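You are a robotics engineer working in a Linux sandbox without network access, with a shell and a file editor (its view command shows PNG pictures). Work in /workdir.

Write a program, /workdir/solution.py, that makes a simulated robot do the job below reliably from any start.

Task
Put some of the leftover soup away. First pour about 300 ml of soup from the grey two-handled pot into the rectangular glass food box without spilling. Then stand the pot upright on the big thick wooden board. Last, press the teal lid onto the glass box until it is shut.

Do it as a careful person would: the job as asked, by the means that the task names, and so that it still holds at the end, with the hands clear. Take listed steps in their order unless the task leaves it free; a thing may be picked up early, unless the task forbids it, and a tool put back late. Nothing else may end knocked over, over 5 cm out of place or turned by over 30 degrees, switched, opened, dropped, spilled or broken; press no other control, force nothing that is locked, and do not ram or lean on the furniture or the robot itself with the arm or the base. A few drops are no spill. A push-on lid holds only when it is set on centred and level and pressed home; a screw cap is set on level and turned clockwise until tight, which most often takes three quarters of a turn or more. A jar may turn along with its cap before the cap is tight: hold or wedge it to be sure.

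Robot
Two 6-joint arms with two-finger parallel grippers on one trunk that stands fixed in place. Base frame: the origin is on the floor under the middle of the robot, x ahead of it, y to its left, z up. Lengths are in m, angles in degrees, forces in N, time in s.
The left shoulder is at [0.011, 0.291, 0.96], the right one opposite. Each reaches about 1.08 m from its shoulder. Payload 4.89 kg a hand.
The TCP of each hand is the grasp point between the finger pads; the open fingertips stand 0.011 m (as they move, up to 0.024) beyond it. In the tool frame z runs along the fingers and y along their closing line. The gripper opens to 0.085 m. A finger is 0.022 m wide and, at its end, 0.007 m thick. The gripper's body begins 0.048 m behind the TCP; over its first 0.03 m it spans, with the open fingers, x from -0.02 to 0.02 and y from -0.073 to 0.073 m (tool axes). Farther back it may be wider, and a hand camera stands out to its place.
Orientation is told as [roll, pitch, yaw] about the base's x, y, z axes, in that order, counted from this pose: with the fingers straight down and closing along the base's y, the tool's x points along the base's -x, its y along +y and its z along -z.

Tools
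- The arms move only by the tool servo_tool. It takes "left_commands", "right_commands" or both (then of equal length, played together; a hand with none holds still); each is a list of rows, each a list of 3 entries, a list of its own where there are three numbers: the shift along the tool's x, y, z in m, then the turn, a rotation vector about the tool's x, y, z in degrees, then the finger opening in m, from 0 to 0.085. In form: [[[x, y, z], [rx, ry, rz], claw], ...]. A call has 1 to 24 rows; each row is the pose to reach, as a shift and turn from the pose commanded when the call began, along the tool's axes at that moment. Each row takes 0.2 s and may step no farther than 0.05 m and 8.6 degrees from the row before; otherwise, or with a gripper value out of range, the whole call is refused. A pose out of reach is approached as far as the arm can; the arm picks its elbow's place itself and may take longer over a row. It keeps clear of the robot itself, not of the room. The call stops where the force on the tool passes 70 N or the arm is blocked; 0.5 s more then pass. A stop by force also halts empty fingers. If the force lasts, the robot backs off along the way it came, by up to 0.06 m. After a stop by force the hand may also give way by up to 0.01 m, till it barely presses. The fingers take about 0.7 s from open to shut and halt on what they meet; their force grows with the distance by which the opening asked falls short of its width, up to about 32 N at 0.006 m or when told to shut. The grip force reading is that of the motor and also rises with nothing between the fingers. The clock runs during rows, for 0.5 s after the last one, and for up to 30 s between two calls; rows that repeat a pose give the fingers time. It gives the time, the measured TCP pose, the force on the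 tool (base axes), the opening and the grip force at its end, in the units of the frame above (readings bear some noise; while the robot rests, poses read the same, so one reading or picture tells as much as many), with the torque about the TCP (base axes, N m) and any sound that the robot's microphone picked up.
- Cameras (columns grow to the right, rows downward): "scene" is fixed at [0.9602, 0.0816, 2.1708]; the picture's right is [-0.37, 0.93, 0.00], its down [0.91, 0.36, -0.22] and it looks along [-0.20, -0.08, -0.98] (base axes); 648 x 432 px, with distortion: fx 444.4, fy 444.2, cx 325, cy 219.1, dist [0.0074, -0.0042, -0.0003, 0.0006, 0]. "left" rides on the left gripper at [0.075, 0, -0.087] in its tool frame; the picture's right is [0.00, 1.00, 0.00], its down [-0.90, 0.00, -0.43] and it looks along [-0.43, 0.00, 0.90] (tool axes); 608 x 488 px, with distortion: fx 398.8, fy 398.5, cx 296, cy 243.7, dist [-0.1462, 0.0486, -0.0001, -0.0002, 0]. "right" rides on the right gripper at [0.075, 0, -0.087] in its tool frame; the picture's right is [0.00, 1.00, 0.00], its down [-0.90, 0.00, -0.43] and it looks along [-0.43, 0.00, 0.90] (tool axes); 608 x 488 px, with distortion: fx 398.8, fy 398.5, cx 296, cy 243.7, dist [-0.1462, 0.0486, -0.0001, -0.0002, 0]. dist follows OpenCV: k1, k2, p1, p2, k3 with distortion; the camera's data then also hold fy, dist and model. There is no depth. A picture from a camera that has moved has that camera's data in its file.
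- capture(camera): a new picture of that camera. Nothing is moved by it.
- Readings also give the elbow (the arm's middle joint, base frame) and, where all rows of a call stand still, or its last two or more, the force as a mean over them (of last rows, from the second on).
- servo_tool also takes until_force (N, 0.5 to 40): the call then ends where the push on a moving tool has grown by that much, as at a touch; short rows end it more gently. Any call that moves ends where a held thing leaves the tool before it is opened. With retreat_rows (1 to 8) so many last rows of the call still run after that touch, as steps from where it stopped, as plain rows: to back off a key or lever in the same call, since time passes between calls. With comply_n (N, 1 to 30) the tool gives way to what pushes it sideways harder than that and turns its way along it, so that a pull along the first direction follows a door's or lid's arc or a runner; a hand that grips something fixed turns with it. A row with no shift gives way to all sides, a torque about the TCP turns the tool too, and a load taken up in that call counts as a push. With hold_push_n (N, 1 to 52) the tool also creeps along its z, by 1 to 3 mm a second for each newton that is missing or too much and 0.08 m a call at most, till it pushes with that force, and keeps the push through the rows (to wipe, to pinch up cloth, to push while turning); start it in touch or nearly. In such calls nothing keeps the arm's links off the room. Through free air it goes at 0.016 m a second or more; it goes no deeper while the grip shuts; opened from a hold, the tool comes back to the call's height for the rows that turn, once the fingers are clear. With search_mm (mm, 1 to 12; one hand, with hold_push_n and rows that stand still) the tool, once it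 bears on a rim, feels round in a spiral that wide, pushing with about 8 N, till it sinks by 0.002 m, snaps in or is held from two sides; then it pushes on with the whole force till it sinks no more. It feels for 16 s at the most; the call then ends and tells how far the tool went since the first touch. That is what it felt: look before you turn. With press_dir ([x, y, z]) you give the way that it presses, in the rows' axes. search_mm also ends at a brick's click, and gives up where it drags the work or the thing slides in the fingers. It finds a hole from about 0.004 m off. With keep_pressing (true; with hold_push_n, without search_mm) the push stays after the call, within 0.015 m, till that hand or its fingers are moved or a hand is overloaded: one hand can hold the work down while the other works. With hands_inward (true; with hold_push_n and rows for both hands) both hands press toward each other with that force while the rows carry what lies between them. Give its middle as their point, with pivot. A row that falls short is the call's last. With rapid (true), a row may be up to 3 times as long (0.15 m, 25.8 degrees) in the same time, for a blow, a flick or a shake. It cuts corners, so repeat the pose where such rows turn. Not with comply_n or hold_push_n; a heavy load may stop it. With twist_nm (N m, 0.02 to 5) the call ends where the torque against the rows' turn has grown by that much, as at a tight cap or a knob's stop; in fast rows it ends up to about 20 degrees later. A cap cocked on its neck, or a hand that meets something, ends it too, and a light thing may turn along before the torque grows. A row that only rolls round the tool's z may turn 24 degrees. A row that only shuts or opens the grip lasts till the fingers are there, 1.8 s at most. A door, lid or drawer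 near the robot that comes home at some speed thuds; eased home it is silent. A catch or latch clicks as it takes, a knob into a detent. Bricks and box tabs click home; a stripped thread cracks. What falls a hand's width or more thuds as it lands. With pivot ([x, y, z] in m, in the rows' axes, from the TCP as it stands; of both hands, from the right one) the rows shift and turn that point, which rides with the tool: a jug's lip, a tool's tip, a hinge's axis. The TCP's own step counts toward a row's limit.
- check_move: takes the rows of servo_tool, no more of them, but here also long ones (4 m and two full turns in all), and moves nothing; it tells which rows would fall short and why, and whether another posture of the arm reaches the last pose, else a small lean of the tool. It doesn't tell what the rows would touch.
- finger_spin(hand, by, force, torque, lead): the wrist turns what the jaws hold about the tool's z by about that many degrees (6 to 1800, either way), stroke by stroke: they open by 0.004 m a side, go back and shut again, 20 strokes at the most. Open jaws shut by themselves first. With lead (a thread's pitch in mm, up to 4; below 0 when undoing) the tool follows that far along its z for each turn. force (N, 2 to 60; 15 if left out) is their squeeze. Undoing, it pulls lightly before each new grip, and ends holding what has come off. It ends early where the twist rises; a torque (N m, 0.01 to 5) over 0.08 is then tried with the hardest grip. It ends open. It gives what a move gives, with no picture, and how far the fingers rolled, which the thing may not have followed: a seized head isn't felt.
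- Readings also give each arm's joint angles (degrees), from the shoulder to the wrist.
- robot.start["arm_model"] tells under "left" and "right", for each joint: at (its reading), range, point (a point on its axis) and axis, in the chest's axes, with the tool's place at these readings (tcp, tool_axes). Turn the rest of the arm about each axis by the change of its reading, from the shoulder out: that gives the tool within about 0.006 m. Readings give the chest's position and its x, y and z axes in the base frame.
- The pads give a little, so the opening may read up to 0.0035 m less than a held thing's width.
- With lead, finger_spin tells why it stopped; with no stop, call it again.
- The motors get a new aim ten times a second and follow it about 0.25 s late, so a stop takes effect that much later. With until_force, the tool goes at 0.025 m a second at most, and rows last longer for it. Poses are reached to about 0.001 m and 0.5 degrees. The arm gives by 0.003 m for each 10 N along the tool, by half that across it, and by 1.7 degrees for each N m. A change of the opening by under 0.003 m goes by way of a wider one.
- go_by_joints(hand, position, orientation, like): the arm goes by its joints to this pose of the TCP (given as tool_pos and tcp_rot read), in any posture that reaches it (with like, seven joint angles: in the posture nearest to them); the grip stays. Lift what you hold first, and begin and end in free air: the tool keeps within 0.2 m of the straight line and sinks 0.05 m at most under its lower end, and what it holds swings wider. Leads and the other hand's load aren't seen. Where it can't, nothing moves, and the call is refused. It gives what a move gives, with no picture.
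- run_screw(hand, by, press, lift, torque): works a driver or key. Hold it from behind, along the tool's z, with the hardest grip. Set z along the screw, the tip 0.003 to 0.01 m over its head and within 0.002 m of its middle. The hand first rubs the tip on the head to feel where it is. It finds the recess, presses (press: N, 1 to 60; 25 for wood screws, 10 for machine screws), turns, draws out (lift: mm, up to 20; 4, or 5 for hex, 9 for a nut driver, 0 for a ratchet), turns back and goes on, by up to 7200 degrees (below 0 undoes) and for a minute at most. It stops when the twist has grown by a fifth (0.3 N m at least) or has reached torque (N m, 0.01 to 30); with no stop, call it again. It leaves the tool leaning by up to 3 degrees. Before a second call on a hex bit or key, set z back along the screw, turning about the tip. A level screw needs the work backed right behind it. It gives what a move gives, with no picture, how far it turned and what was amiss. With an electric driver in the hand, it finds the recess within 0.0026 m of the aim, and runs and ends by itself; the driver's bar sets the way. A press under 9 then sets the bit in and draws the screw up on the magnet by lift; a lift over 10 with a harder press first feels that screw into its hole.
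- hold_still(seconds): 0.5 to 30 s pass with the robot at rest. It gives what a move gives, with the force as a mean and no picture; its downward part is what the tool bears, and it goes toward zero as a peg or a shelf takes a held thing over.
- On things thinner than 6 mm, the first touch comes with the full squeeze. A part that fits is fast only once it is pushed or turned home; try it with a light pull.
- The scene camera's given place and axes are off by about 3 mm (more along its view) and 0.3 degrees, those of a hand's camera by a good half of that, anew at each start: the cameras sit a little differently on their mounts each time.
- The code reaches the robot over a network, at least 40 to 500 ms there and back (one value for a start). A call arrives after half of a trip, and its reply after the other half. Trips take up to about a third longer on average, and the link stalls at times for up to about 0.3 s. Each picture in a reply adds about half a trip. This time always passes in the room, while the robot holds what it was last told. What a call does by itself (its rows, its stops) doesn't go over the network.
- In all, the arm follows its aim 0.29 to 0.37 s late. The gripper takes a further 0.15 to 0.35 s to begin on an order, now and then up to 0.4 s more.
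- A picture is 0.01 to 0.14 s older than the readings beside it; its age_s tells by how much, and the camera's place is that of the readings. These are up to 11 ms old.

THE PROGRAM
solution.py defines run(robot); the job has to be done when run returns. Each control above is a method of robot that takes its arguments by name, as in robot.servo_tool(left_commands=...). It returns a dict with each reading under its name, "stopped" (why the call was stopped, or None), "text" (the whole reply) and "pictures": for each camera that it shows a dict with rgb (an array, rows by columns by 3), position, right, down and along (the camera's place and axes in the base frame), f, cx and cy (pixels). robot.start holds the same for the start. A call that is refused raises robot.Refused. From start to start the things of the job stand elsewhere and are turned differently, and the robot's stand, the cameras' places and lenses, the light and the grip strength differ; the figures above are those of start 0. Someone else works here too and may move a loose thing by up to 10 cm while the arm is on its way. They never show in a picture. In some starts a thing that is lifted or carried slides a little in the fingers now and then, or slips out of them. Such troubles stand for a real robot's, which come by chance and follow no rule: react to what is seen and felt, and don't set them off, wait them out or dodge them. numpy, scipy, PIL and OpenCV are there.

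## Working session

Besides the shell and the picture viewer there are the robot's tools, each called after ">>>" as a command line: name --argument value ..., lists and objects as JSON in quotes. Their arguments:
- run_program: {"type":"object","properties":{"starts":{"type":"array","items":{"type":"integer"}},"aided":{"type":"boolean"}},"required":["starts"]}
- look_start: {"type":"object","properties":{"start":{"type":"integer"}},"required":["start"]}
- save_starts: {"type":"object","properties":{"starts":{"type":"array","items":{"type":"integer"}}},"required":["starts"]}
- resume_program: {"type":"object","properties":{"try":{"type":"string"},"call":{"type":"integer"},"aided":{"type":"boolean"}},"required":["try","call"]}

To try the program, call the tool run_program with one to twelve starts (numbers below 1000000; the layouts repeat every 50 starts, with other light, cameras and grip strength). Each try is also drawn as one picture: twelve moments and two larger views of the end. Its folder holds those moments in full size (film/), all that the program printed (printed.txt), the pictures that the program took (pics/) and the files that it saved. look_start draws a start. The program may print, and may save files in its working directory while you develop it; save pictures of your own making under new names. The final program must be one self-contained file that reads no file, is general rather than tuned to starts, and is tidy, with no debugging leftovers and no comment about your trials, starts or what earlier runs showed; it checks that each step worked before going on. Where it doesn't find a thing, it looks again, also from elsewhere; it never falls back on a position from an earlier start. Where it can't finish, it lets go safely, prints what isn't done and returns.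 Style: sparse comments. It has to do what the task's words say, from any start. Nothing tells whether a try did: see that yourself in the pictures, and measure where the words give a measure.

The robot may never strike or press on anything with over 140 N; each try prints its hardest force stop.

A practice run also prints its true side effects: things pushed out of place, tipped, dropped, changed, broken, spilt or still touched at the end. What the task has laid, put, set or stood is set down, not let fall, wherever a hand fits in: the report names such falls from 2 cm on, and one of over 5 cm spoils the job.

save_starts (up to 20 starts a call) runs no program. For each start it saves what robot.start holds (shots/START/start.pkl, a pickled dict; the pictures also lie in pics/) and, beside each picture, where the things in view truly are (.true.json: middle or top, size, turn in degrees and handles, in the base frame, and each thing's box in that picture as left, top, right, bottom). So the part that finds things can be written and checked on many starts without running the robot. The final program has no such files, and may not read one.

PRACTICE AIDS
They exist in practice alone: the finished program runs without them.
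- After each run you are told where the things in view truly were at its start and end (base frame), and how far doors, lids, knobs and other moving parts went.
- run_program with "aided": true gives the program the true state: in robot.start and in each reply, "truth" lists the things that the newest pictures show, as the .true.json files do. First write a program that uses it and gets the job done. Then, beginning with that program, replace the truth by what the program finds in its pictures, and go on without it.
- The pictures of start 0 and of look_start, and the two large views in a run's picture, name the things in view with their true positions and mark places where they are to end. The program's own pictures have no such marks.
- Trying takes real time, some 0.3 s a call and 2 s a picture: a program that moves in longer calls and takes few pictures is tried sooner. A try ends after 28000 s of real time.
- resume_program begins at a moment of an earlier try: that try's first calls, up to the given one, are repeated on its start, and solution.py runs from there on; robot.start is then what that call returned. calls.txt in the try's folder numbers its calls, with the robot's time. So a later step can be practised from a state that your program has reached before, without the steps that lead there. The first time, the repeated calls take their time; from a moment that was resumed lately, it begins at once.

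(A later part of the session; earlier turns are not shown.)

```bash
cd /workdir && cat src/d_plan.py src/e_eyes.py
```

```text
# ---------------------------------------------------------------- planning

CARRY_Z = COUNTER_Z + BOX_HEIGHT + 0.160
STAND_Z = COUNTER_Z + BOARD_TOP + HANDLE_HEIGHT
PICK_LIFT = CARRY_Z - COUNTER_Z - HANDLE_HEIGHT
BACK_OFF = 0.055
STEEPEST_POUR = 62.0
DRAG_PIVOT, DRAG_LIFT = 0.055, 0.1
ENOUGH_ROOM = 0.012


class Solid:
    """A rounded block that stands on the counter."""

    def __init__(self, T, half, rounding, top):
        self.T, self.half, self.rounding, self.top = T, np.array(half), rounding, top

    def beside(self, points):
        d = np.abs((points[..., :2] - self.T[:2, 3]) @ self.T[:2, :2]) - self.half + self.rounding
        return np.linalg.norm(np.maximum(d, 0), axis=-1) + np.minimum(d.max(-1), 0) - self.rounding

    def gap(self, points):
        return np.maximum(self.beside(points), points[..., 2] - self.top)


def counter_solid(edge):
    return Solid(shift(edge + 1), (1, 2), 0, COUNTER_Z)


def box_solid(box):
    return Solid(box, BOX_HALF, 0.025, box[2, 3])


def board_solid(board):
    return Solid(board, BOARD_HALF, 0, COUNTER_Z + BOARD_TOP)


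def pot_solid(pot):
    return Solid(pot, (POT_RADIUS, POT_RADIUS), POT_RADIUS, pot[2, 3] + RIM_OVER_HANDLE)


def room_for(hand, T, solids=()):
    """The least margin, in m, to the arm's limits, to the solids and to what lies flat on the counter."""
    posture = Posture(hand, T)
    wrist = posture.joints[..., 1:4, :]
    room = np.minimum(posture.room, counter_solid(0.5).gap(wrist).min(-1) - JOINT_RADIUS - 2 * LID_HALF_THICK)
    for solid in solids:
        room = np.minimum(room, solid.gap(place(np.asarray(T), HAND_HULL)).min(-1))
        room = np.minimum(room, solid.gap(wrist).min(-1) - JOINT_RADIUS)
    return room


def view_poses(hand, target, distance, lowest):
    """Reachable tool poses whose camera sees the target past the fingers, the steepest view first."""
    toward = np.degrees(np.arctan2(target[1] + SIDE[hand] * ARM_BASE[1], target[0] - ARM_BASE[0]))
    poses = []
    for slant, swing, roll in itertools.product(range(15, 60, 5), (0, -25, 25), (0, 140, -140)):
        sight = shift(*target) @ turn(Z, toward + swing) @ turn(Y, -slant) @ shift(0, 0, distance)
        camera = sight @ pose([0, 0, 0], np.column_stack([Y, X, -Z])) @ turn(Z, roll) @ turn(X, -8)
        poses.append((slant + 0.2 * abs(swing) + 0.1 * abs(roll), camera @ np.linalg.inv(CAMERA)))
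    poses = np.array([T for _, T in sorted(poses, key=lambda p: p[0])])
    return poses[(Posture(hand, poses).room > ENOUGH_ROOM) & (poses[:, 2, 3] > lowest)]


def facing_ahead(T):
    return like_turned(T, np.eye(4))


def handle_grip(hand, slant, slope):
    """The tool in the pot's frame: from outside and behind, one finger under the handle and one over it."""
    s, a = SIDE[hand], np.radians(slant)
    level = aimed([0, 0, 0], [np.sin(a), -s * np.cos(a), 0], -s * Z)
    return shift(-0.004, s * HANDLE_REACH) @ turn(X, s * slope) @ level


HANDLE_GRIPS = [{"left": handle_grip("left", *left), "right": handle_grip("right", *right)} for left, right in (
    ((35, 32), (35, 32)), ((45, 30), (45, 30)), ((35, 40), (35, 40)), ((22, 34), (22, 34)), ((45, 40), (45, 40)),
    ((50, 36), (35, 25)), ((58, 38), (35, 17)))]


def carry_room(grips, pots, solids=(), back=0.0):
    return np.minimum(*(room_for(hand, np.asarray(pots) @ grips[hand] @ shift(z=-back), solids) for hand in HANDS))


def pouring(box, heading, tilt):
    """The pot's pose with its lip about over the middle of the box. The soup clings and lands behind the lip."""
    across = np.radians(heading - yaw_of(box))
    to_wall = 1 / np.hypot(np.cos(across) / BOX_HALF[0], np.sin(across) / BOX_HALF[1])
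    lip = POT_RADIUS * np.cos(np.radians(tilt)) + RIM_OVER_HANDLE * np.sin(np.radians(tilt))
    return flat(*box[:2, 3], CARRY_Z, heading) @ shift(0.01 - lip - 0.7 * (to_wall - BOX_HALF[1])) @ turn(Y, tilt)


def plan_pour(grips, box):
    headings = np.arange(-40, 41, 2)
    pots = [[pouring(box, heading, tilt) for tilt in (0, 30, 48, STEEPEST_POUR)] for heading in headings]
    room = carry_room(grips, pots).min(1)
    best = (np.minimum(room, 0.05) - 1e-4 * np.abs(headings)).argmax()
    return headings[best], room[best]


def plan_stand(grips, board):
    """The reachable place that lies deepest inside the board."""
    spots = place(board, at_height(np.stack(np.meshgrid(*2 * [np.arange(-0.12, 0.121, 0.01)]), -1).reshape(-1, 2), 0))
    depth = -board_solid(board).beside(spots)
    spots, depth = spots[depth > 0.085], depth[depth > 0.085]
    pots = np.array([[flat(x, y, STAND_Z, yaw) for yaw in range(-20, 41, 10)] for x, y, _ in spots])
    room = np.min([carry_room(grips, shift(z=lift) @ pots, back=back) for lift, back in ((-0.025, 0), (0.025, 0), (0, BACK_OFF))], 0)
    worth = np.minimum(room + 0.5 * np.minimum(depth - 0.125, 0)[:, None], ENOUGH_ROOM)
    best = np.unravel_index((worth + 0.02 * depth[:, None] + 0.005 * room).argmax(), room.shape)
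    return pots[best], worth[best]


def pick_room(grips, pots, solids):
    return np.min([carry_room(grips, shift(z=lift) @ pots, near, back)
                   for lift, near in ((0, solids), (PICK_LIFT, ())) for back in (0, BACK_OFF)], 0)


def plan_drag(pot, solids, edge, later_room):
    """Turn and shift the pot by one handle. It swings about a point beyond its middle, and can be pulled or pushed
    along the handles. Gives the hand, its poses and the room that the carry will have afterwards."""
    near = 1 if pot[0, 1] < 0 else -1
    start = np.degrees(np.arctan2(near * pot[1, 1], near * pot[0, 1])) % 360
    ends = np.concatenate([np.arange(60, 131, 10), np.arange(230, 301, 10)])
    end, pull, drift, last = np.array(list(itertools.product(
        ends, (-0.03, 0, 0.03, 0.06, 0.09, 0.12), (-0.05, -0.025, 0, 0.025, 0.05), (-0.03, 0, 0.03, 0.06)))).T
    phase = np.diff(np.clip(np.arange(21)[:, None] - [0, 4, 17], 0, [4, 13, 3]) / [4, 13, 3], axis=0, prepend=0)
    swing = np.radians(end - start)[:, None] * phase[:, 1]
    angle = np.radians(start) + swing.cumsum(1)
    outward = pull[:, None] * phase[:, 0] + drift[:, None] * np.abs(swing) + last[:, None] * phase[:, 2]
    way = np.stack([np.cos(angle - swing / 2), np.sin(angle - swing / 2), 0 * angle], -1)
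    centres = pot[:3, 3] + (outward[..., None] * way + DRAG_PIVOT * swing[..., None] * np.cross(Z, way)).cumsum(1)
    frames = np.tile(np.eye(4), angle.shape + (1, 1))
    frames[..., :3, :3] = Rotation.from_rotvec(angle.reshape(-1, 1) * Z).as_matrix().reshape(angle.shape + (3, 3))
    frames[..., :3, 3] = centres

    gaps = [solid.beside(centres) - POT_RADIUS for solid in solids] + [centres[..., 0] - edge - 0.09]
    crowding = sum(np.maximum(np.minimum(gap[:, :1], 0.025) - gap, 0).max(1) for gap in gaps)
    pushing = np.maximum(-outward, 0).sum(1)
    effort = 0.02 * np.abs(outward).sum(1) + 0.05 * pushing + 0.001 * np.abs(swing).sum(1)
    results = frames[:, -1] @ turn(Z, -90)
    results[results[:, 0, 0] < 0] @= turn(Z, 180)
    afterwards = np.max([np.minimum(pick_room(grips, results, solids), room + 0.02) for grips, room in zip(HANDLE_GRIPS, later_room)], 0)
    worth = np.minimum(afterwards, 0.03) - 2 * crowding - effort
    shortlist = np.argsort(-worth)[:60]
    options = []
    for hand, lean, roll in itertools.product(HANDS, (0, -20, 20), (90, -90)):
        tools = frames[shortlist] @ shift(HANDLE_REACH, 0, 0.004) @ turn(X, lean) @ turn(Y, 10) @ turn(Z, roll) @ pose([0, 0, 0], FINGERS_DOWN)
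        lifted = shift(z=DRAG_LIFT) @ tools[:, [0, -1]]
        posture = Posture(hand, tools)
        room = np.minimum(posture.room.min(1), Posture(hand, lifted).room.min(1))
        room -= np.abs(np.diff(posture.angles, axis=1)).max((1, 2)) > 40
        total = worth[shortlist] + 10 * np.minimum(room - 0.005, 0) - 1e-4 * abs(lean)
        best = total.argmax()
        options.append((total[best], hand, tools[best], results[shortlist[best]]))
    return max(options, key=lambda option: option[0])


LID_TILT = 6.3
LID_LIFT = 0.14
LID_BACK_OFF = 0.045


def lid_grip(heading, upper, depth):
    """The tool in the lid's frame: level at its near end, one finger under the lid and one over it."""
    c, s = np.cos(np.radians(heading)), np.sin(np.radians(heading))
    return aimed([depth - LID_HALF[0] - 0.022 * c - 0.011 * abs(s), -0.05 * s, 0], [c, s, 0], upper * Z)


def lid_over(box, beyond, lift, tilt=LID_TILT):
    """The lid tipped about the far rim of the box."""
    return box @ shift(BOX_HALF[0] + beyond, 0, lift) @ turn(Y, tilt) @ shift(-BOX_HALF[0])


def level_room(tools):
    """For a level tool: the room along these poses with the wrist above it, and whether that posture is the flipped one."""
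    postures = [Posture("left", tools, flipped) for flipped in (False, True)]
    rooms = [posture.room.min() if posture.wrist_above.all() else -1 for posture in postures]
    return max(rooms), bool(np.argmax(rooms))


def plan_lay(grip, box):
    """The end of the box from which the lid is laid on: the room, the box's pose and the posture."""
    options = []
    for end in (box, box @ turn(Z, 180)):
        room, flipped = level_room(np.array([lid_over(end, *at) for at in ((0, 0.08), (0.006, 0), (-0.04, 0), (-0.04, 0.08))]) @ grip)
        options.append((room, end, flipped))
    return max(options, key=lambda option: option[0])


def plan_pick(lid, box, edge, failed=()):
    """The grip on the overhanging lid that suits both picking and laying: the room, the grip and the posture.
    Grips near a corner are the firmer ones."""
    depth = min(0.023, edge - place(lid, [[-LID_HALF[0], 0, 0]])[0, 0] - 0.008)
    options = [(-1, -1, None, False)]
    for heading in range(-65, 46, 5) if depth > 0.013 else ():
        grip = lid_grip(heading, 1 if heading > -20 else -1, depth)
        tools = np.array([shift(back, 0, lift) @ lid @ grip for back in (-LID_BACK_OFF, 0) for lift in (0, LID_LIFT)])
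        room, flipped = level_room(tools)
        if counter_solid(edge).gap(place(tools, HAND_HULL)).min() > 0.005:
            room = min(room, plan_lay(grip, box)[0], 0.02)
            like_failed = sum(apart(grip, other)[1] < 12 for other in failed)
            options.append((room + 3e-4 * min(abs(heading), 35) - 2e-5 * abs(heading) - 0.012 * like_failed, room, grip, flipped))
    return max(options, key=lambda option: option[0])[1:]


def plan_slide(lid, box, edge):
    """The place at the counter's edge to which the lid is slid so that it overhangs."""
    options = []
    for y in np.arange(0.25, 0.56, 0.025):
        goal = flat(edge + LID_HALF[0] - 0.035, y, lid[2, 3], 0)
        sweep = place(np.array([blend(lid, goal, s) for s in np.linspace(0.1, 1, 10)]), LID.top)
        room = min(plan_pick(goal, box, edge)[0], box_solid(box).beside(sweep).min(), 0.02)
        options.append((room - 0.02 * abs(y - lid[1, 3]), goal))
    return max(options, key=lambda option: option[0])[1]


def plan_touch(places, apart_by):
    """A tool pose, in the lid's frame, for fingertips on the middle of the lid at each of these places."""
    options = []
    for lean, roll in itertools.product((0, 10, 20), range(-180, 180, 30)):
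        tool = turn(Z, roll) @ turn(Y, -lean) @ pose([0, 0, 0], FINGERS_DOWN) @ shift(z=-apart_by)
        posture = Posture("left", np.array([shift(z=lift) @ T @ tool for T in places for lift in (0, 0.12)]))
        twist = np.abs(posture.angles[:, 5] - 90).max()
        options.append((min(posture.room.min(), 0.02) - 4e-4 * lean - 2e-5 * twist, tool))
    return max(options, key=lambda option: option[0])[1]


# ---------------------------------------------------------------- looking

SAFE_Z = 1.16
PARKED = {hand: pose([0.40, 0.36 * SIDE[hand], 1.27], FINGERS_DOWN) for hand in HANDS}
SURVEY = {hand: shift(0.57, 0.25 * SIDE[hand], 1.35) @ turn(Y, -5) @ pose([0, 0, 0], FINGERS_DOWN) for hand in HANDS}


class Eyes:
    def __init__(self, robot, arms):
        self.robot, self.arms = robot, arms
        self.correction = {camera: np.zeros(3) for camera in HANDS + ("scene",)}

    def look(self, *cameras):
        return [View(ask(self.robot, "capture", camera=camera)["pictures"][camera], self.correction[camera]) for camera in cameras]

    def park(self, *hands):
        for hand in hands:
            low = SAFE_Z - self.arms.aim[hand][2, 3]
            if low > 0:
                self.arms.rise(hand, low)
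            if differs(self.arms.aim[hand], PARKED[hand], 0.01, 3) or self.arms.is_flipped(hand):
                if not self.arms.travel(hand, PARKED[hand]):
                    raise Failure(f"the {hand} arm finds no way back")

    def go(self, hand, goal, flipped=False):
        """Take an empty hand through free air, by way of its parking place where there is no direct way."""
        if self.arms.travel(hand, goal, flipped):
            return True
        self.park(hand)
        return self.arms.travel(hand, goal, flipped)

    def point(self, hand, target, distance=0.36):
        """Bring a hand's camera to where it sees the target, clear of the other arm."""
        self.park(OTHER[hand])
        other = self.arms.posture(OTHER[hand]).line()
        for T in view_poses(hand, target, distance, SAFE_Z):
            if np.linalg.norm(Posture(hand, T).line()[:, None] - other, axis=-1).min() > 0.17:
                self.arms.opening[hand] = FULLY_OPEN
                return self.go(hand, T)
        return False

    def find(self, shape, views=(), near=None):
        """Use the views at hand, then look again from elsewhere."""
        T = spot(views, shape, near) if views else None
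        targets = [np.array([x, y, COUNTER_Z]) for x in (0.72, 0.9) for y in (0.25, -0.1, -0.45)]
        if near is not None:
            targets.insert(0, near[:3, 3])
        for target in targets:
            for hand in HANDS[::1 if target[1] > 0 else -1]:
                if T is None:
                    self.point(hand, target, 0.45)
                    views = self.look(hand, "scene")
                    T = spot(views, shape, near) if near is not None else None
                    T = spot(views, shape) if T is None else T
        if T is None:
            raise Failure(f"the {shape.name} is nowhere to be seen")
        return T

    def align_scene(self, scene, shape, T):
        """The hand cameras are the more exact ones: shift the scene camera till it agrees with them on this thing."""
        seen, contrast = refine([scene], shape, T, (0.025, 0.012, 0.004))
        if contrast[0] > shape.least and not differs(seen, T, 0.03, 4):
            self.correction["scene"] = scene.eye - scene.picture["position"] + T[:3, 3] - seen[:3, 3]
```

```bash
cd /workdir && cat src/f_pot.py dev/cap.py
```

```text
# ---------------------------------------------------------------- the pot

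SOUP_WEIGHT = 3.0
HANDLE_OPENING = 0.03
HELD_HANDLE = (0.006, 0.02)


class PotWork:
    def __init__(self, arms, eyes):
        self.arms, self.eyes = arms, eyes
        self.pot = self.box = self.board = self.edge = self.home = self.grips = self.full_weight = None
        self.poured = 0.0

    def box_shape(self):
        return FILLED_BOX if self.poured > 1 else EMPTY_BOX

    def survey(self):
        arms, eyes = self.arms, self.eyes
        for hand in HANDS:
            arms.opening[hand] = FULLY_OPEN
            eyes.go(hand, SURVEY[hand])
        *close, scene = eyes.look(*HANDS, "scene")
        self.edge = np.median([counter_edge(view, -0.25, 0.3) for view in close + [scene]])
        self.pot = facing_ahead(eyes.find(POT, close))
        eyes.align_scene(scene, POT, self.pot)
        views = close + [View(scene.picture, eyes.correction["scene"])]
        self.box = eyes.find(self.box_shape(), views)
        self.board = eyes.find(BOARD, views)

    def is_still_there(self, cameras, metres=0.007, degrees=4):
        seen = spot(self.eyes.look(*cameras), POT, self.pot)
        return seen is not None and not differs(seen, self.pot, metres, degrees)

    def holds_handle(self, hand):
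        return HELD_HANDLE[0] < self.arms.width(hand) < HELD_HANDLE[1]

    def take(self):
        """Get both handles in the fingers, turning the pot on the counter first where they are out of reach."""
        failed = np.zeros(len(HANDLE_GRIPS))
        for attempt in range(10):
            self.survey()
            solids = [box_solid(self.box), board_solid(self.board)]
            later = np.array([min(plan_pour(grips, self.box)[1], plan_stand(grips, self.board)[1]) for grips in HANDLE_GRIPS])
            now = np.array([pick_room(grips, self.pot, solids) for grips in HANDLE_GRIPS])
            rooms = np.minimum(now, 0.015) + np.minimum(later - 0.01, 0) - min(later.max() - 0.01, 0) - 0.004 * failed
            if rooms.max() < (0.008 if attempt < 2 else 0.002):
                self.drag(*plan_drag(self.pot, solids, self.edge, later)[1:3])
                failed[:] = 0
            elif self.grasp(HANDLE_GRIPS[rooms.argmax()]):
                return
            else:
                failed[rooms.argmax()] += 1
        raise Failure("the pot's handles could not be grasped")

    def drag(self, hand, path):
        arms = self.arms
        self.eyes.park(OTHER[hand])
        arms.opening[hand] = HANDLE_OPENING
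        if not self.eyes.go(hand, shift(z=DRAG_LIFT) @ path[0]):
            return
        arms.move({hand: shift(z=0.06) @ path[0]})
        if self.is_still_there((hand, "scene")) and arms.move({hand: path[0]}, step=0.01, until_force=8):
            arms.set_fingers([hand], 0.0)
            if self.holds_handle(hand):
                arms.follow({hand: [blend(A, B, s) for A, B in zip(path, path[1:]) for s in (0.5, 1.0)]})
            arms.set_fingers([hand], HANDLE_OPENING)
        arms.move_by([hand], 0.04 * Z, step=0.015)
        arms.rise(hand, 0.11)

    def hands_at(self, pot, grips, back=0.0):
        return {hand: pot @ grips[hand] @ shift(z=-back) for hand in HANDS}

    def grasp(self, grips):
        arms, cameras = self.arms, HANDS + ("scene",)
        arms.opening.update(dict.fromkeys(HANDS, HANDLE_OPENING))
        above = self.hands_at(shift(z=PICK_LIFT) @ self.pot, grips, BACK_OFF)
        if not (all(arms.travel(hand, T) for hand, T in above.items()) and self.is_still_there(cameras, 0.02, 90)):
            return False
        if not (arms.move(self.hands_at(self.pot, grips, BACK_OFF), step=0.02, until_force=10) and self.is_still_there(cameras)):
            for hand in HANDS:
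                arms.rise(hand, PICK_LIFT)
            return False
        if arms.move(self.hands_at(self.pot, grips), step=0.01, until_force=8):
            arms.set_fingers(HANDS, 0.0)
            if all(map(self.holds_handle, HANDS)):
                self.grips, self.home = grips, self.pot
                return True
        self.let_go()
        return False

    def let_go(self):
        arms = self.arms
        arms.set_fingers(HANDS, HANDLE_OPENING)
        self.grips = None
        for hand in HANDS:
            arms.move({hand: arms.aim[hand] @ shift(z=-BACK_OFF)}, step=0.015)
            arms.rise(hand, 0.11)

    def with_pot(self, work):
        """Do the work with the pot in both hands. After a mishap, set it down and take it anew."""
        for _ in range(3):
            try:
                if self.grips is None:
                    self.take()
                    self.carry_to(raised(self.pot, CARRY_Z), step=0.015)
                return work()
            except Mishap as mishap:
                print("Trouble:", mishap)
                self.put_back()
        raise Failure("the pot could not be carried")

    def put_back(self):
        if self.grips is None:
            return
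        held = sum(map(self.holds_handle, HANDS))
        if held == 2:
            with contextlib.suppress(Mishap):
                self.carry_to(flat(*self.pot[:2, 3], self.pot[2, 3], yaw_of(self.pot)))
                self.carry_to(raised(self.home, self.pot[2, 3]))
        if held:
            self.set_down()
        self.let_go()

    def carry(self, pots):
        arrived = self.arms.follow({hand: [pot @ self.grips[hand] for pot in pots] for hand in HANDS})
        self.pot = pots[-1] if arrived else self.arms.aim["left"] @ np.linalg.inv(self.grips["left"])
        if not all(map(self.holds_handle, HANDS)):
            raise Mishap("a handle of the pot slipped out")
        if not arrived:
            raise Mishap("the arms were stopped while they carried the pot")

    def carry_to(self, goal, step=0.03, angle=3.0):
        distance, degrees = apart(self.pot, goal)
        self.carry(eased(self.pot, goal, max(step, distance / 15.2), max(angle, degrees / 15.2)))

    def carry_over_board(self):
        """Gives the pose in which the pot is to stand there."""
        goal = plan_stand(self.grips, self.board)[0]
        halfway = blend(self.pot, goal, 0.5)
        self.carry_to(raised(halfway, max(halfway[2, 3], self.pot[2, 3])))
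        self.carry_to(shift(z=0.025) @ goal)
        return goal

    def weight(self, seconds):
        return -sum(self.arms.feel(seconds).values())[2]

    def hover_over_box(self):
        """Bring the pot to the box. Unless the box shows in its place under it, look for it with the pot aside."""
        eyes, shape, confirmed = self.eyes, self.box_shape(), False
        for _ in range(4):
            heading = plan_pour(self.grips, self.box)[0]
            self.carry_to(pouring(self.box, heading, 0))
            if self.full_weight is None:
                self.full_weight = self.weight(60)
            seen = spot(eyes.look(*HANDS, "scene"), shape, self.box, np.sum)
            if confirmed or seen is not None and not differs(seen, self.box, 0.012, 12):
                return heading
            halfway = raised(blend(self.pot, plan_stand(self.grips, self.board)[0], 0.5), CARRY_Z)
            self.carry_over_board()
            views = eyes.look("scene")
            seen = spot(views, shape, self.box)
            seen = spot(views, shape) if seen is None else seen
            self.carry_to(halfway)
            if seen is None:
                raise Mishap("the glass box is out of sight")
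            confirmed = not differs(seen, self.box, 0.012, 12)
            self.box = self.box if confirmed else seen
        raise Failure("the glass box doesn't stay in its place")

    def tilt(self, heading, start, end, speed):
        count = int(np.ceil(abs(end - start) / speed * np.pi / 2)) + 1
        shares = (1 - np.cos(np.pi * np.arange(1, count + 1) / count)) / 2
        self.carry([pouring(self.box, heading, start + s * (end - start)) for s in shares])
        return end

    def pour(self):
        """Tip the pot step by step and weigh what has left it."""
        for _ in range(3):
            heading = self.hover_over_box()
            angle = self.tilt(heading, 0, 36, 2.5)
            while self.poured < SOUP_WEIGHT - 0.08 and angle < 80:
                missing = SOUP_WEIGHT - self.poured
                angle = self.tilt(heading, angle, angle + np.clip(4.2 * missing, 0.6, 6), 0.8)
                self.weight(3)
                self.poured = self.full_weight - self.weight(6 if missing > 2.6 else 24)
            self.tilt(heading, angle, 0, 4.5)
            self.poured = self.full_weight - self.weight(30)
            if self.poured > SOUP_WEIGHT - 0.3:
                return
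        raise Failure("too little soup came out")

    def stand_on_board(self):
        eyes = self.eyes
        for _ in range(4):
            goal = self.carry_over_board()
            seen = spot(eyes.look("scene"), BOARD, self.board)
            if seen is None or board_solid(seen).beside(goal[:3, 3]) < board_solid(self.board).beside(goal[:3, 3]) + 0.025:
                break
            self.board = seen
        self.set_down()
        self.let_go()
        eyes.park(*HANDS)
        standing = eyes.find(POT, eyes.look("scene"), self.pot)
        if self.pot[2, 3] < COUNTER_Z + HANDLE_HEIGHT + 0.01 or board_solid(self.board).beside(standing[:3, 3]) > -0.07:
            raise Mishap("the pot doesn't stand on the board")

    def hands_height(self):
        return np.mean([self.arms.aim[hand][2, 3] for hand in HANDS])

    def set_down(self):
        """Lower to the touch, then let each hand give way till it feels nothing, so that the pot settles on a slope too."""
        arms, carried = self.arms, self.weight(2)
        for _ in range(12):
            arrived = arms.move_by(HANDS, (COUNTER_Z + HANDLE_HEIGHT - self.hands_height()) * Z, step=0.006, until_force=5)
            if arrived or self.weight(1) < carried - 1.5:
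                break
        for _ in range(30):
            forces = arms.feel(0.6)
            if max(map(np.linalg.norm, forces.values())) < 2.5:
                break
            goals = {}
            for hand, force in forces.items():
                twist = Rotation.from_rotvec(np.clip(arms.reading[hand + "_wrist_torque"], -1, 1) * 0.7, degrees=True)
                goals[hand] = pose(arms.aim[hand][:3, 3] + 0.0002 * np.clip(force, -15, 15), twist.as_matrix() @ arms.aim[hand][:3, :3])
            arms.move(goals)
        self.pot = raised(self.pot, self.hands_height())


# ---- experiment: torque that each handle grip holds
def _hg(hand, slant, slope, gx, zc):
    return shift(gx + 0.004) @ handle_grip(hand, slant, slope) @ shift(z=-zc)
_ALL = [(35, 32, -0.002, 0), (50, 32, -0.002, 0), (56, 36, -0.001, 0.002), (50, 32, 0.003, 0), (56, 36, 0.004, 0.002), (56, 36, -0.001, -0.003)]
_BOX = [(0.748, 0.225), (0.71, 0.22), (0.657, 0.15), (0.84, 0.21), (0.854, 0.152), (0.827, 0.118), (0.76, 0.27), (0.81, 0.17)]
_ORDER = [(1, 2, 4), (5, 3, 0), (2, 4, 1), (3, 5, 0), (4, 1, 5), (2, 0, 3), (5, 2, 3), (1, 4, 0)]
def _truth(self):
    self.eyes.look("scene"); return _S["truth"]["enamel pot"]
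def _report(self, tag, where=False):
    a = self.arms; M = []
    for _ in range(2):
        a.feel(0.5); M.append([np.r_[a.reading[h + "_wrist_torque"], a.force(h)] for h in HANDS])
    M = np.mean(M, 0); R = self.pot[:3, :3]; extra = ""
    if where:
        t = _truth(self); mid = np.mean([a.pose(h)[:3, 3] for h in HANDS], 0)
        zc = np.mean([self.grips[h][0, 3] for h in HANDS]) - _V[2]
        extra = "tilt %d rel %s" % (t["tilt"], np.round(1000 * ((np.array(t["centre"]) - mid) @ R + [zc, 0, 0]), 1))
    print(tag, "My %.2f %.2f" % tuple(M[:, :3] @ R[:, 1]), "Fy %.1f" % (M[0, 3:] @ R[:, 1]), "w %.1f %.1f" % tuple(1000 * a.width(h) for h in HANDS),
          "G %.0f" % a.reading["left_grip_force"], extra, flush=True)
def _carry_to(self, goal, step=0.012, angle=1.5):
    start = self.pot; distance, degrees = apart(start, goal)
    legs = int(max(distance / step, degrees / angle) / 15.2) + 1
    for k in range(1, legs + 1):
        self.carry(eased(self.pot, blend(start, goal, k / legs), step, angle))
PotWork.carry_to = _carry_to
_grasp = PotWork.grasp
def _grasp2(self, grips):
    ok = _grasp(self, grips)
    if ok: self.grips = {h: shift(y=-SIDE[h] * 0.0025) @ grips[h] for h in HANDS}
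    return ok
PotWork.grasp = _grasp2
def run(robot):
    global _V
    arms = Arms(robot); eyes = Eyes(robot, arms); self = PotWork(arms, eyes)
    b = np.array(_S["truth"]["glass food box"]["centre"][:2])
    order = _ORDER[np.linalg.norm(np.array(_BOX) - b, axis=1).argmin()]
    P = np.array([flat(x, y, 1.008, w) for x in np.arange(0.68, 0.781, 0.02) for y in np.arange(-0.12, 0.01, 0.02) for w in range(-20, 41, 10)])
    try:
        for n, k in enumerate(order):
            _V = v = _ALL[k]; g = {h: _hg(h, *v) for h in HANDS}
            print("variant", v)
            if n == 0:
                HANDLE_GRIPS[:] = [g]; self.take()
                solids = [box_solid(self.box), board_solid(self.board)]
                P = P[np.min([s.beside(P[:, :3, 3]) for s in solids], 0) > POT_RADIUS + 0.012]
            else:
                room = np.minimum(np.minimum(pick_room(g, P, solids), pick_room(self.grips, P, solids)), 0.012) - 1e-4 * np.abs(P[:, 1, 0])
                if room.max() < 0.001: print("no room"); continue
                T = P[room.argmax()]
                self.carry_to(raised(T, CARRY_Z), 0.03, 3); self.carry_to(shift(z=0.008) @ T, 0.02); self.set_down(); self.let_go()
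                for h in HANDS: arms.aim[h] = arms.pose(h)
                t = _truth(self); self.pot = facing_ahead(flat(*t["centre"][:2], 1.008, t["yaw"] - 90))
                self.is_still_there = lambda *a: True
                if not self.grasp(g): raise Failure("no grasp")
            self.carry_to(raised(self.pot, CARRY_Z))
            up = flat(0.72, 0.06, CARRY_Z + 0.02, 0)
            self.carry_to(up)
            tilted = up @ turn(Y, 36)
            self.carry_to(tilted, angle=2.5); _report(self, "  36", True)
            for tw in (1.5, 3, -1.5, -3, 0):
                arms.move({h: tilted @ shift(v[2]) @ turn(Y, SIDE[h] * tw) @ shift(-v[2]) @ self.grips[h] for h in HANDS}, angle=1.5)
                if tw: _report(self, "  tw %.1f" % tw, tw == -3)
            self.carry_to(up, angle=2.5)
    except Failure as e: print("failure", e)
```

```bash
cd /workdir && cat src/g_lid.py src/h_run.py dev/dbg.py
```

```text
# ---------------------------------------------------------------- the lid

LID_OPENING = 0.03
HELD_LID = (0.005, 0.016)
LID_DROOP = 0.003
OPEN_FINGERTIP = 0.011


class LidWork:
    def __init__(self, arms, eyes):
        self.arms, self.eyes = arms, eyes
        self.box = self.edge = self.lid = self.grip = self.picked_flipped = None

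    def shut(self, box, edge):
        self.box, self.edge, failed, tolerance = box, edge, [], (0.016, 8)
        self.arms.sounds.clear()
        for _ in range(14):
            on_box = self.survey()
            self.eyes.park("right")
            if on_box:
                if differs(self.lid, shift(z=0.002) @ self.box, *tolerance):
                    self.slide(self.box)
                if self.press():
                    return
                tolerance = (0.003, 2)
                continue
            room, grip, flipped = plan_pick(self.lid, self.box, self.edge, failed)
            if room < 0.003:
                self.slide(plan_slide(self.lid, self.box, self.edge))
            elif not (self.pick(grip, flipped) and self.lay()):
                self.put_back()
                failed.append(grip)
        raise Failure("the lid could not be shut")

    def shows_on_box(self, views):
        """A lid far from where the box was, and no soup showing there, means that both were moved."""
        lid, contrast = search(views, LID, shift(z=0.002) @ self.box, 0.12)
        on_counter = search(views, LID, raised(self.box, COUNTER_Z + LID_HALF_THICK), 0.18)[1]
        if contrast[0] < max(LID.least, on_counter[0]):
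            return False
        self.lid = like_turned(lid, self.box)
        soup = views[0].share("soup in glass", place(self.box, FILLED_BOX.top * [0.9, 0.9, 1]))
        if differs(self.lid, self.box, 0.03, 90) and soup < 0.1:
            self.box = raised(self.lid, self.box[2, 3])
        return True

    def survey(self):
        """Find the box and the lid, and tell whether the lid lies on the box."""
        eyes = self.eyes
        for hand in HANDS:
            eyes.point(hand, self.box[:3, 3])
            views = eyes.look(hand)
            if self.shows_on_box(views):
                return True
            if spot(views, FILLED_BOX, self.box) is not None:
                break
        self.box = eyes.find(FILLED_BOX, views, self.box)
        scene = eyes.look("scene")
        self.lid = eyes.find(LID, views + scene)
        eyes.point("left", self.lid[:3, 3])
        views = eyes.look("left")
        self.lid = facing_ahead(eyes.find(LID, views, self.lid))
        eyes.align_scene(scene[0], LID, self.lid)
        edge = counter_edge(views[0], self.lid[1, 3] - 0.2, self.lid[1, 3] + 0.2)
        if abs(edge - self.edge) < 0.01:
            self.edge = edge
        return False

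    def holds_lid(self):
        return self.grip is not None and HELD_LID[0] < self.arms.width("left") < HELD_LID[1]

    def sags(self, view):
        """The hand camera sees a well held lid edge on, and nothing teal just under it."""
        under = self.arms.pose("left") @ np.linalg.inv(self.grip) @ shift(-0.08) @ turn(Y, 10) @ shift(0.08)
        return view.share("teal", place(under, LID.top[LID.top[:, 0] > 0] * [0.9, 0.9, 0])) > 0.2

    def has_moved(self):
        seen = spot(self.eyes.look("scene"), LID, self.lid)
        return seen is not None and differs(seen, self.lid, 0.012, 6)

    def pick(self, grip, flipped):
        arms = self.arms
        before = shift(-LID_BACK_OFF) @ self.lid @ grip
        arms.opening["left"] = LID_OPENING
        if not self.eyes.go("left", shift(z=LID_LIFT + 0.05) @ before, flipped) or self.has_moved():
            return False
        if not arms.move({"left": before}) or self.has_moved():
            arms.rise("left", LID_LIFT + 0.05)
            return False
        arms.move({"left": self.lid @ grip}, step=0.01, until_force=6)
        arms.set_fingers(["left"], 0.0)
        self.grip, self.picked_flipped = grip, flipped
        return self.holds_lid() and arms.move_by(["left"], LID_LIFT * Z, step=0.025) and self.holds_lid()

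    def put_back(self):
        """Lay a held lid where it came from, and get the hand away."""
        arms = self.arms
        if self.grip is None:
            return
        if self.holds_lid():
            arms.rise("left", max(COUNTER_Z + LID_LIFT - arms.aim["left"][2, 3], 0))
            if not arms.travel("left", shift(z=LID_LIFT) @ self.lid @ self.grip, self.picked_flipped):
                raise Failure("the left arm finds no way back with the lid")
            arms.move({"left": shift(z=0.01) @ self.lid @ self.grip}, step=0.015)
            arms.move({"left": self.lid @ self.grip}, step=0.004, until_force=5)
        self.grip = None
        arms.set_fingers(["left"], LID_OPENING)
        arms.move_by(["left"], -0.04 * X, step=0.01)
        arms.rise("left", LID_LIFT + 0.05)

    def hover_over_box(self):
        """Gives the box as the scene camera sees it, turned away from the hand, or None if the lid is badly held."""
        arms, eyes = self.arms, self.eyes
        for _ in range(3):
            seen = spot(eyes.look("scene"), FILLED_BOX, self.box)
            if seen is not None and differs(seen, self.box, 0.012, 4):
                self.box = seen
            room, end, flipped = plan_lay(self.grip, self.box if seen is None else seen)
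            if room < 0 or not arms.travel("left", lid_over(end, 0.006, 0.08) @ self.grip, flipped):
                break
            views = eyes.look("left")
            if not self.holds_lid() or self.sags(views[0]):
                break
            from_here = spot(views, FILLED_BOX, self.box)
            if from_here is None or not differs(from_here, self.box, 0.02, 10):
                return end
            arms.travel("left", shift(z=LID_LIFT) @ self.lid @ self.grip, self.picked_flipped)
        return None

    def lay(self):
        """Hook the far edge of the lid over the rim and draw the lower finger out. The scene camera has seen the
        box and now sees the held lid, so that its own error drops out."""
        arms = self.arms
        end = self.hover_over_box()
        if end is None or not arms.move({"left": lid_over(end, 0.006, 0.015) @ self.grip}, step=0.02):
            return False
        tool = arms.aim["left"] = arms.pose("left")
        held = shift(z=-LID_DROOP) @ tool @ np.linalg.inv(self.grip)
        seen = spot(self.eyes.look("scene"), LID, held)
        if not self.holds_lid() or seen is not None and differs(seen, held, 0.025, 15):
            return False
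        grip = self.grip if seen is None else np.linalg.inv(shift(z=LID_DROOP) @ like_turned(seen, held)) @ tool
        arms.move({"left": lid_over(end, 0.006, 0.015) @ grip}, step=0.01)
        arms.move({"left": lid_over(end, 0.006, -0.001) @ grip}, step=0.004, until_force=4)
        arms.move_by(["left"], -0.006 * end[:3, 0], step=0.002, until_force=4)
        self.grip = None
        arms.set_fingers(["left"], 0.02)
        arms.move_by(["left"], -0.04 * end[:3, 0], step=0.006)
        arms.rise("left", 0.17)
        return True

    def touch(self, tool, opening):
        """Come down on the lid till the fingertips feel it."""
        arms = self.arms
        arms.opening["left"] = opening
        return (self.eyes.go("left", shift(z=0.12) @ tool) and arms.move({"left": shift(z=0.015) @ tool})
                and not arms.move({"left": shift(z=-0.012) @ tool}, step=0.003, until_force=3))

    def lift_off(self):
        self.arms.move_by(["left"], 0.05 * Z, step=0.02)
        self.arms.aim["left"] = self.arms.pose("left")
        self.arms.rise("left", 0.08)

    def slide(self, goal):
        """Shift and turn the lid under two fingertips."""
        arms = self.arms
        start = raised(self.lid, self.lid[2, 3] + LID_HALF_THICK)
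        goal = raised(like_turned(goal, start), start[2, 3])
        tool = plan_touch([start, goal], OPEN_FINGERTIP)
        if self.touch(start @ tool, FULLY_OPEN):
            onto = arms.aim["left"] @ np.linalg.inv(start @ tool)
            path = [onto @ T @ tool for T in eased(start, goal, 0.008, 3)]
            arms.follow({"left": path[:1] * 3 + path + path[-1:] * 2}, hold_push_n=4)
            self.lid = raised(goal, self.lid[2, 3])
        self.lift_off()

    def has_snapped(self):
        return any("snap" in sound for sound in self.arms.sounds)

    def press(self):
        """Press the middle of the lid till it snaps, feeling about for the seat if it doesn't at once."""
        arms = self.arms
        top = raised(self.lid, self.box[2, 3] + LID_HALF_THICK)
        if self.touch(top @ plan_touch([top], FINGERTIP), 0.0):
            down = (arms.aim["left"][:3, :3].T @ -Z).tolist()
            arms.follow({"left": [arms.aim["left"]] * 14}, press_dir=down, hold_push_n=35)
            if not self.has_snapped():
                arms.follow({"left": [arms.aim["left"]] * 14}, press_dir=down, hold_push_n=45, search_mm=8)
        self.lift_off()
        return self.has_snapped()


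# ---------------------------------------------------------------- the job

def run(robot):
    arms = Arms(robot)
    eyes = Eyes(robot, arms)
    pot, lid = PotWork(arms, eyes), LidWork(arms, eyes)
    steps = [("pour the soup", lambda: pot.with_pot(pot.pour)),
             ("stand the pot on the board", lambda: pot.with_pot(pot.stand_on_board)),
             ("shut the box", lambda: lid.shut(pot.box, pot.edge))]
    try:
        while steps:
            steps[0][1]()
            steps.pop(0)
        print(f"Done, with about {pot.poured / SOUP_WEIGHT * 300:.0f} ml in the box.")
    except Failure as reason:
        print(f"Not done: {', '.join(name for name, _ in steps)} ({reason}).")
    for tidy in (pot.put_back, lid.put_back, lambda: eyes.park("left"), lambda: eyes.park("right")):
        with contextlib.suppress(Failure):
            tidy()


# ---- development logging (never part of the final file)
import pickle as _pk, time as _tm
_log = open("log.txt", "w"); _S = {"truth": {}, "n": 0, "t": 0, "robot": None}
def L(*a): print("%6.1f" % _S["t"], *a, file=_log, flush=True)
def _p(T): return "None" if T is None else "(%.4f %.4f %.4f %.1f)" % (*T[:3, 3], yaw_of(T))
_NAMES = {"pot": "enamel pot", "glass box": "glass food box", "lid": "box lid", "board": "pastry board"}
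def _err(shape, T):
    t = _S["truth"].get(_NAMES[shape.name])
    if t is None or T is None: return ""
    return "err %.1f %.1f %.1f" % (*(1000 * (T[:2, 3] - t["centre"][:2])), (yaw_of(T) + 90 * (shape.name == "pot") - t["yaw"] + 90) % 180 - 90)
class _Proxy:
    def __init__(s, r): s.r = r; s.start = r.start; s.Refused = r.Refused; s.seen(r.start)
    def seen(s, r):
        for t in r.get("truth") or []:
            o = _S["truth"].get(t["name"])
            if t["name"] in _NAMES.values() and (o is None or o["centre"] != t["centre"] or abs((o["yaw"] - t["yaw"] + 180) % 360 - 180) > 0 or o["tilt"] != t["tilt"]):
                L("   TRUTH", t["name"], t["centre"], t["yaw"], "tilt", t["tilt"], t["foot_top_z"])
            _S["truth"][t["name"]] = t
    def __getattr__(s, name):
        def call(**kw):
            _S["n"] += 1
            try: r = getattr(s.r, name)(**kw)
            except s.Refused as e: L("  REFUSED", name, str(e)[:150]); raise
            _S["t"] = r.get("clock", _S["t"])
            if name == "capture":
                s.seen(r)
                _pk.dump({"pic": r["pictures"][kw["camera"]], "truth": _S["truth"]}, open("c%03d_%s.pkl" % (_S["n"], kw["camera"]), "wb"))
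                return r
            hs = [h for h in HANDS if h + "_commands" in kw or kw.get("hand") == h or name == "hold_still"]
            odd = {k: v for k, v in r.items() if not k.startswith(("left_", "right_", "left joints", "right joints")) and k not in ("clock", "text", "pictures", "truth", "chest position", "chest axes", "arm_model") and v}
            L("  #%d" % _S["n"], name[:5], *["%s %s %s F%s M%s w%.4f/%.0f" % (h[0], r[h + "_tool_pos"], r[h + "_tcp_rot"], r.get(h + "_mean force", r[h + "_contact_force"]), r[h + "_wrist_torque"], r[h + "_grip_width"], r[h + "_grip_force"]) for h in hs], str(odd)[:300] if odd else "")
            return r
        return call
def _trace(cls, names):
    for n in names:
        def wrap(f, n=n):
            def g(self, *a, **k):
                L(">", n, *[("%.3f" % x if isinstance(x, float) else _p(x) if isinstance(x, np.ndarray) and x.shape == (4, 4) else x) for x in a if isinstance(x, (str, int, float)) or isinstance(x, np.ndarray) and x.shape == (4, 4)])
                r = f(self, *a, **k)
                if r is not None: L("<", n, _p(r) if isinstance(r, np.ndarray) and r.shape == (4, 4) else str(r)[:100])
                return r
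            return g
        if hasattr(cls, n): setattr(cls, n, wrap(getattr(cls, n)))
_trace(PotWork, "survey drag grasp let_go hover_over_box tilt pour stand_on_board set_down weight is_still_there put_back".split())
if "LidWork" in globals(): _trace(LidWork, [n for n, f in vars(LidWork).items() if type(f).__name__ == "function" and n[0] != "_" and not n.startswith("holds")])
_spot = spot
def spot(views, shape, near=None, pool=np.max):
    T = _spot(views, shape, near, pool)
    L("  spot", shape.name, _p(T), _err(shape, T), "" if T is None else np.round([v.match(shape, T[None], 0.004)[0][0] for v in views], 2))
    return T
_plan_drag = plan_drag
def plan_drag(*a):
    r = _plan_drag(*a); L("  plan_drag %.3f" % r[0], r[1], _p(a[0]), "->", _p(r[3]), np.round(a[3], 3)); return r
_run = run
def run(robot):
    t0 = _tm.time()
    try: _run(_Proxy(robot))
    except Exception:
        import traceback; L(traceback.format_exc()); raise
    finally: L("end, real %.0f s" % (_tm.time() - t0))
```

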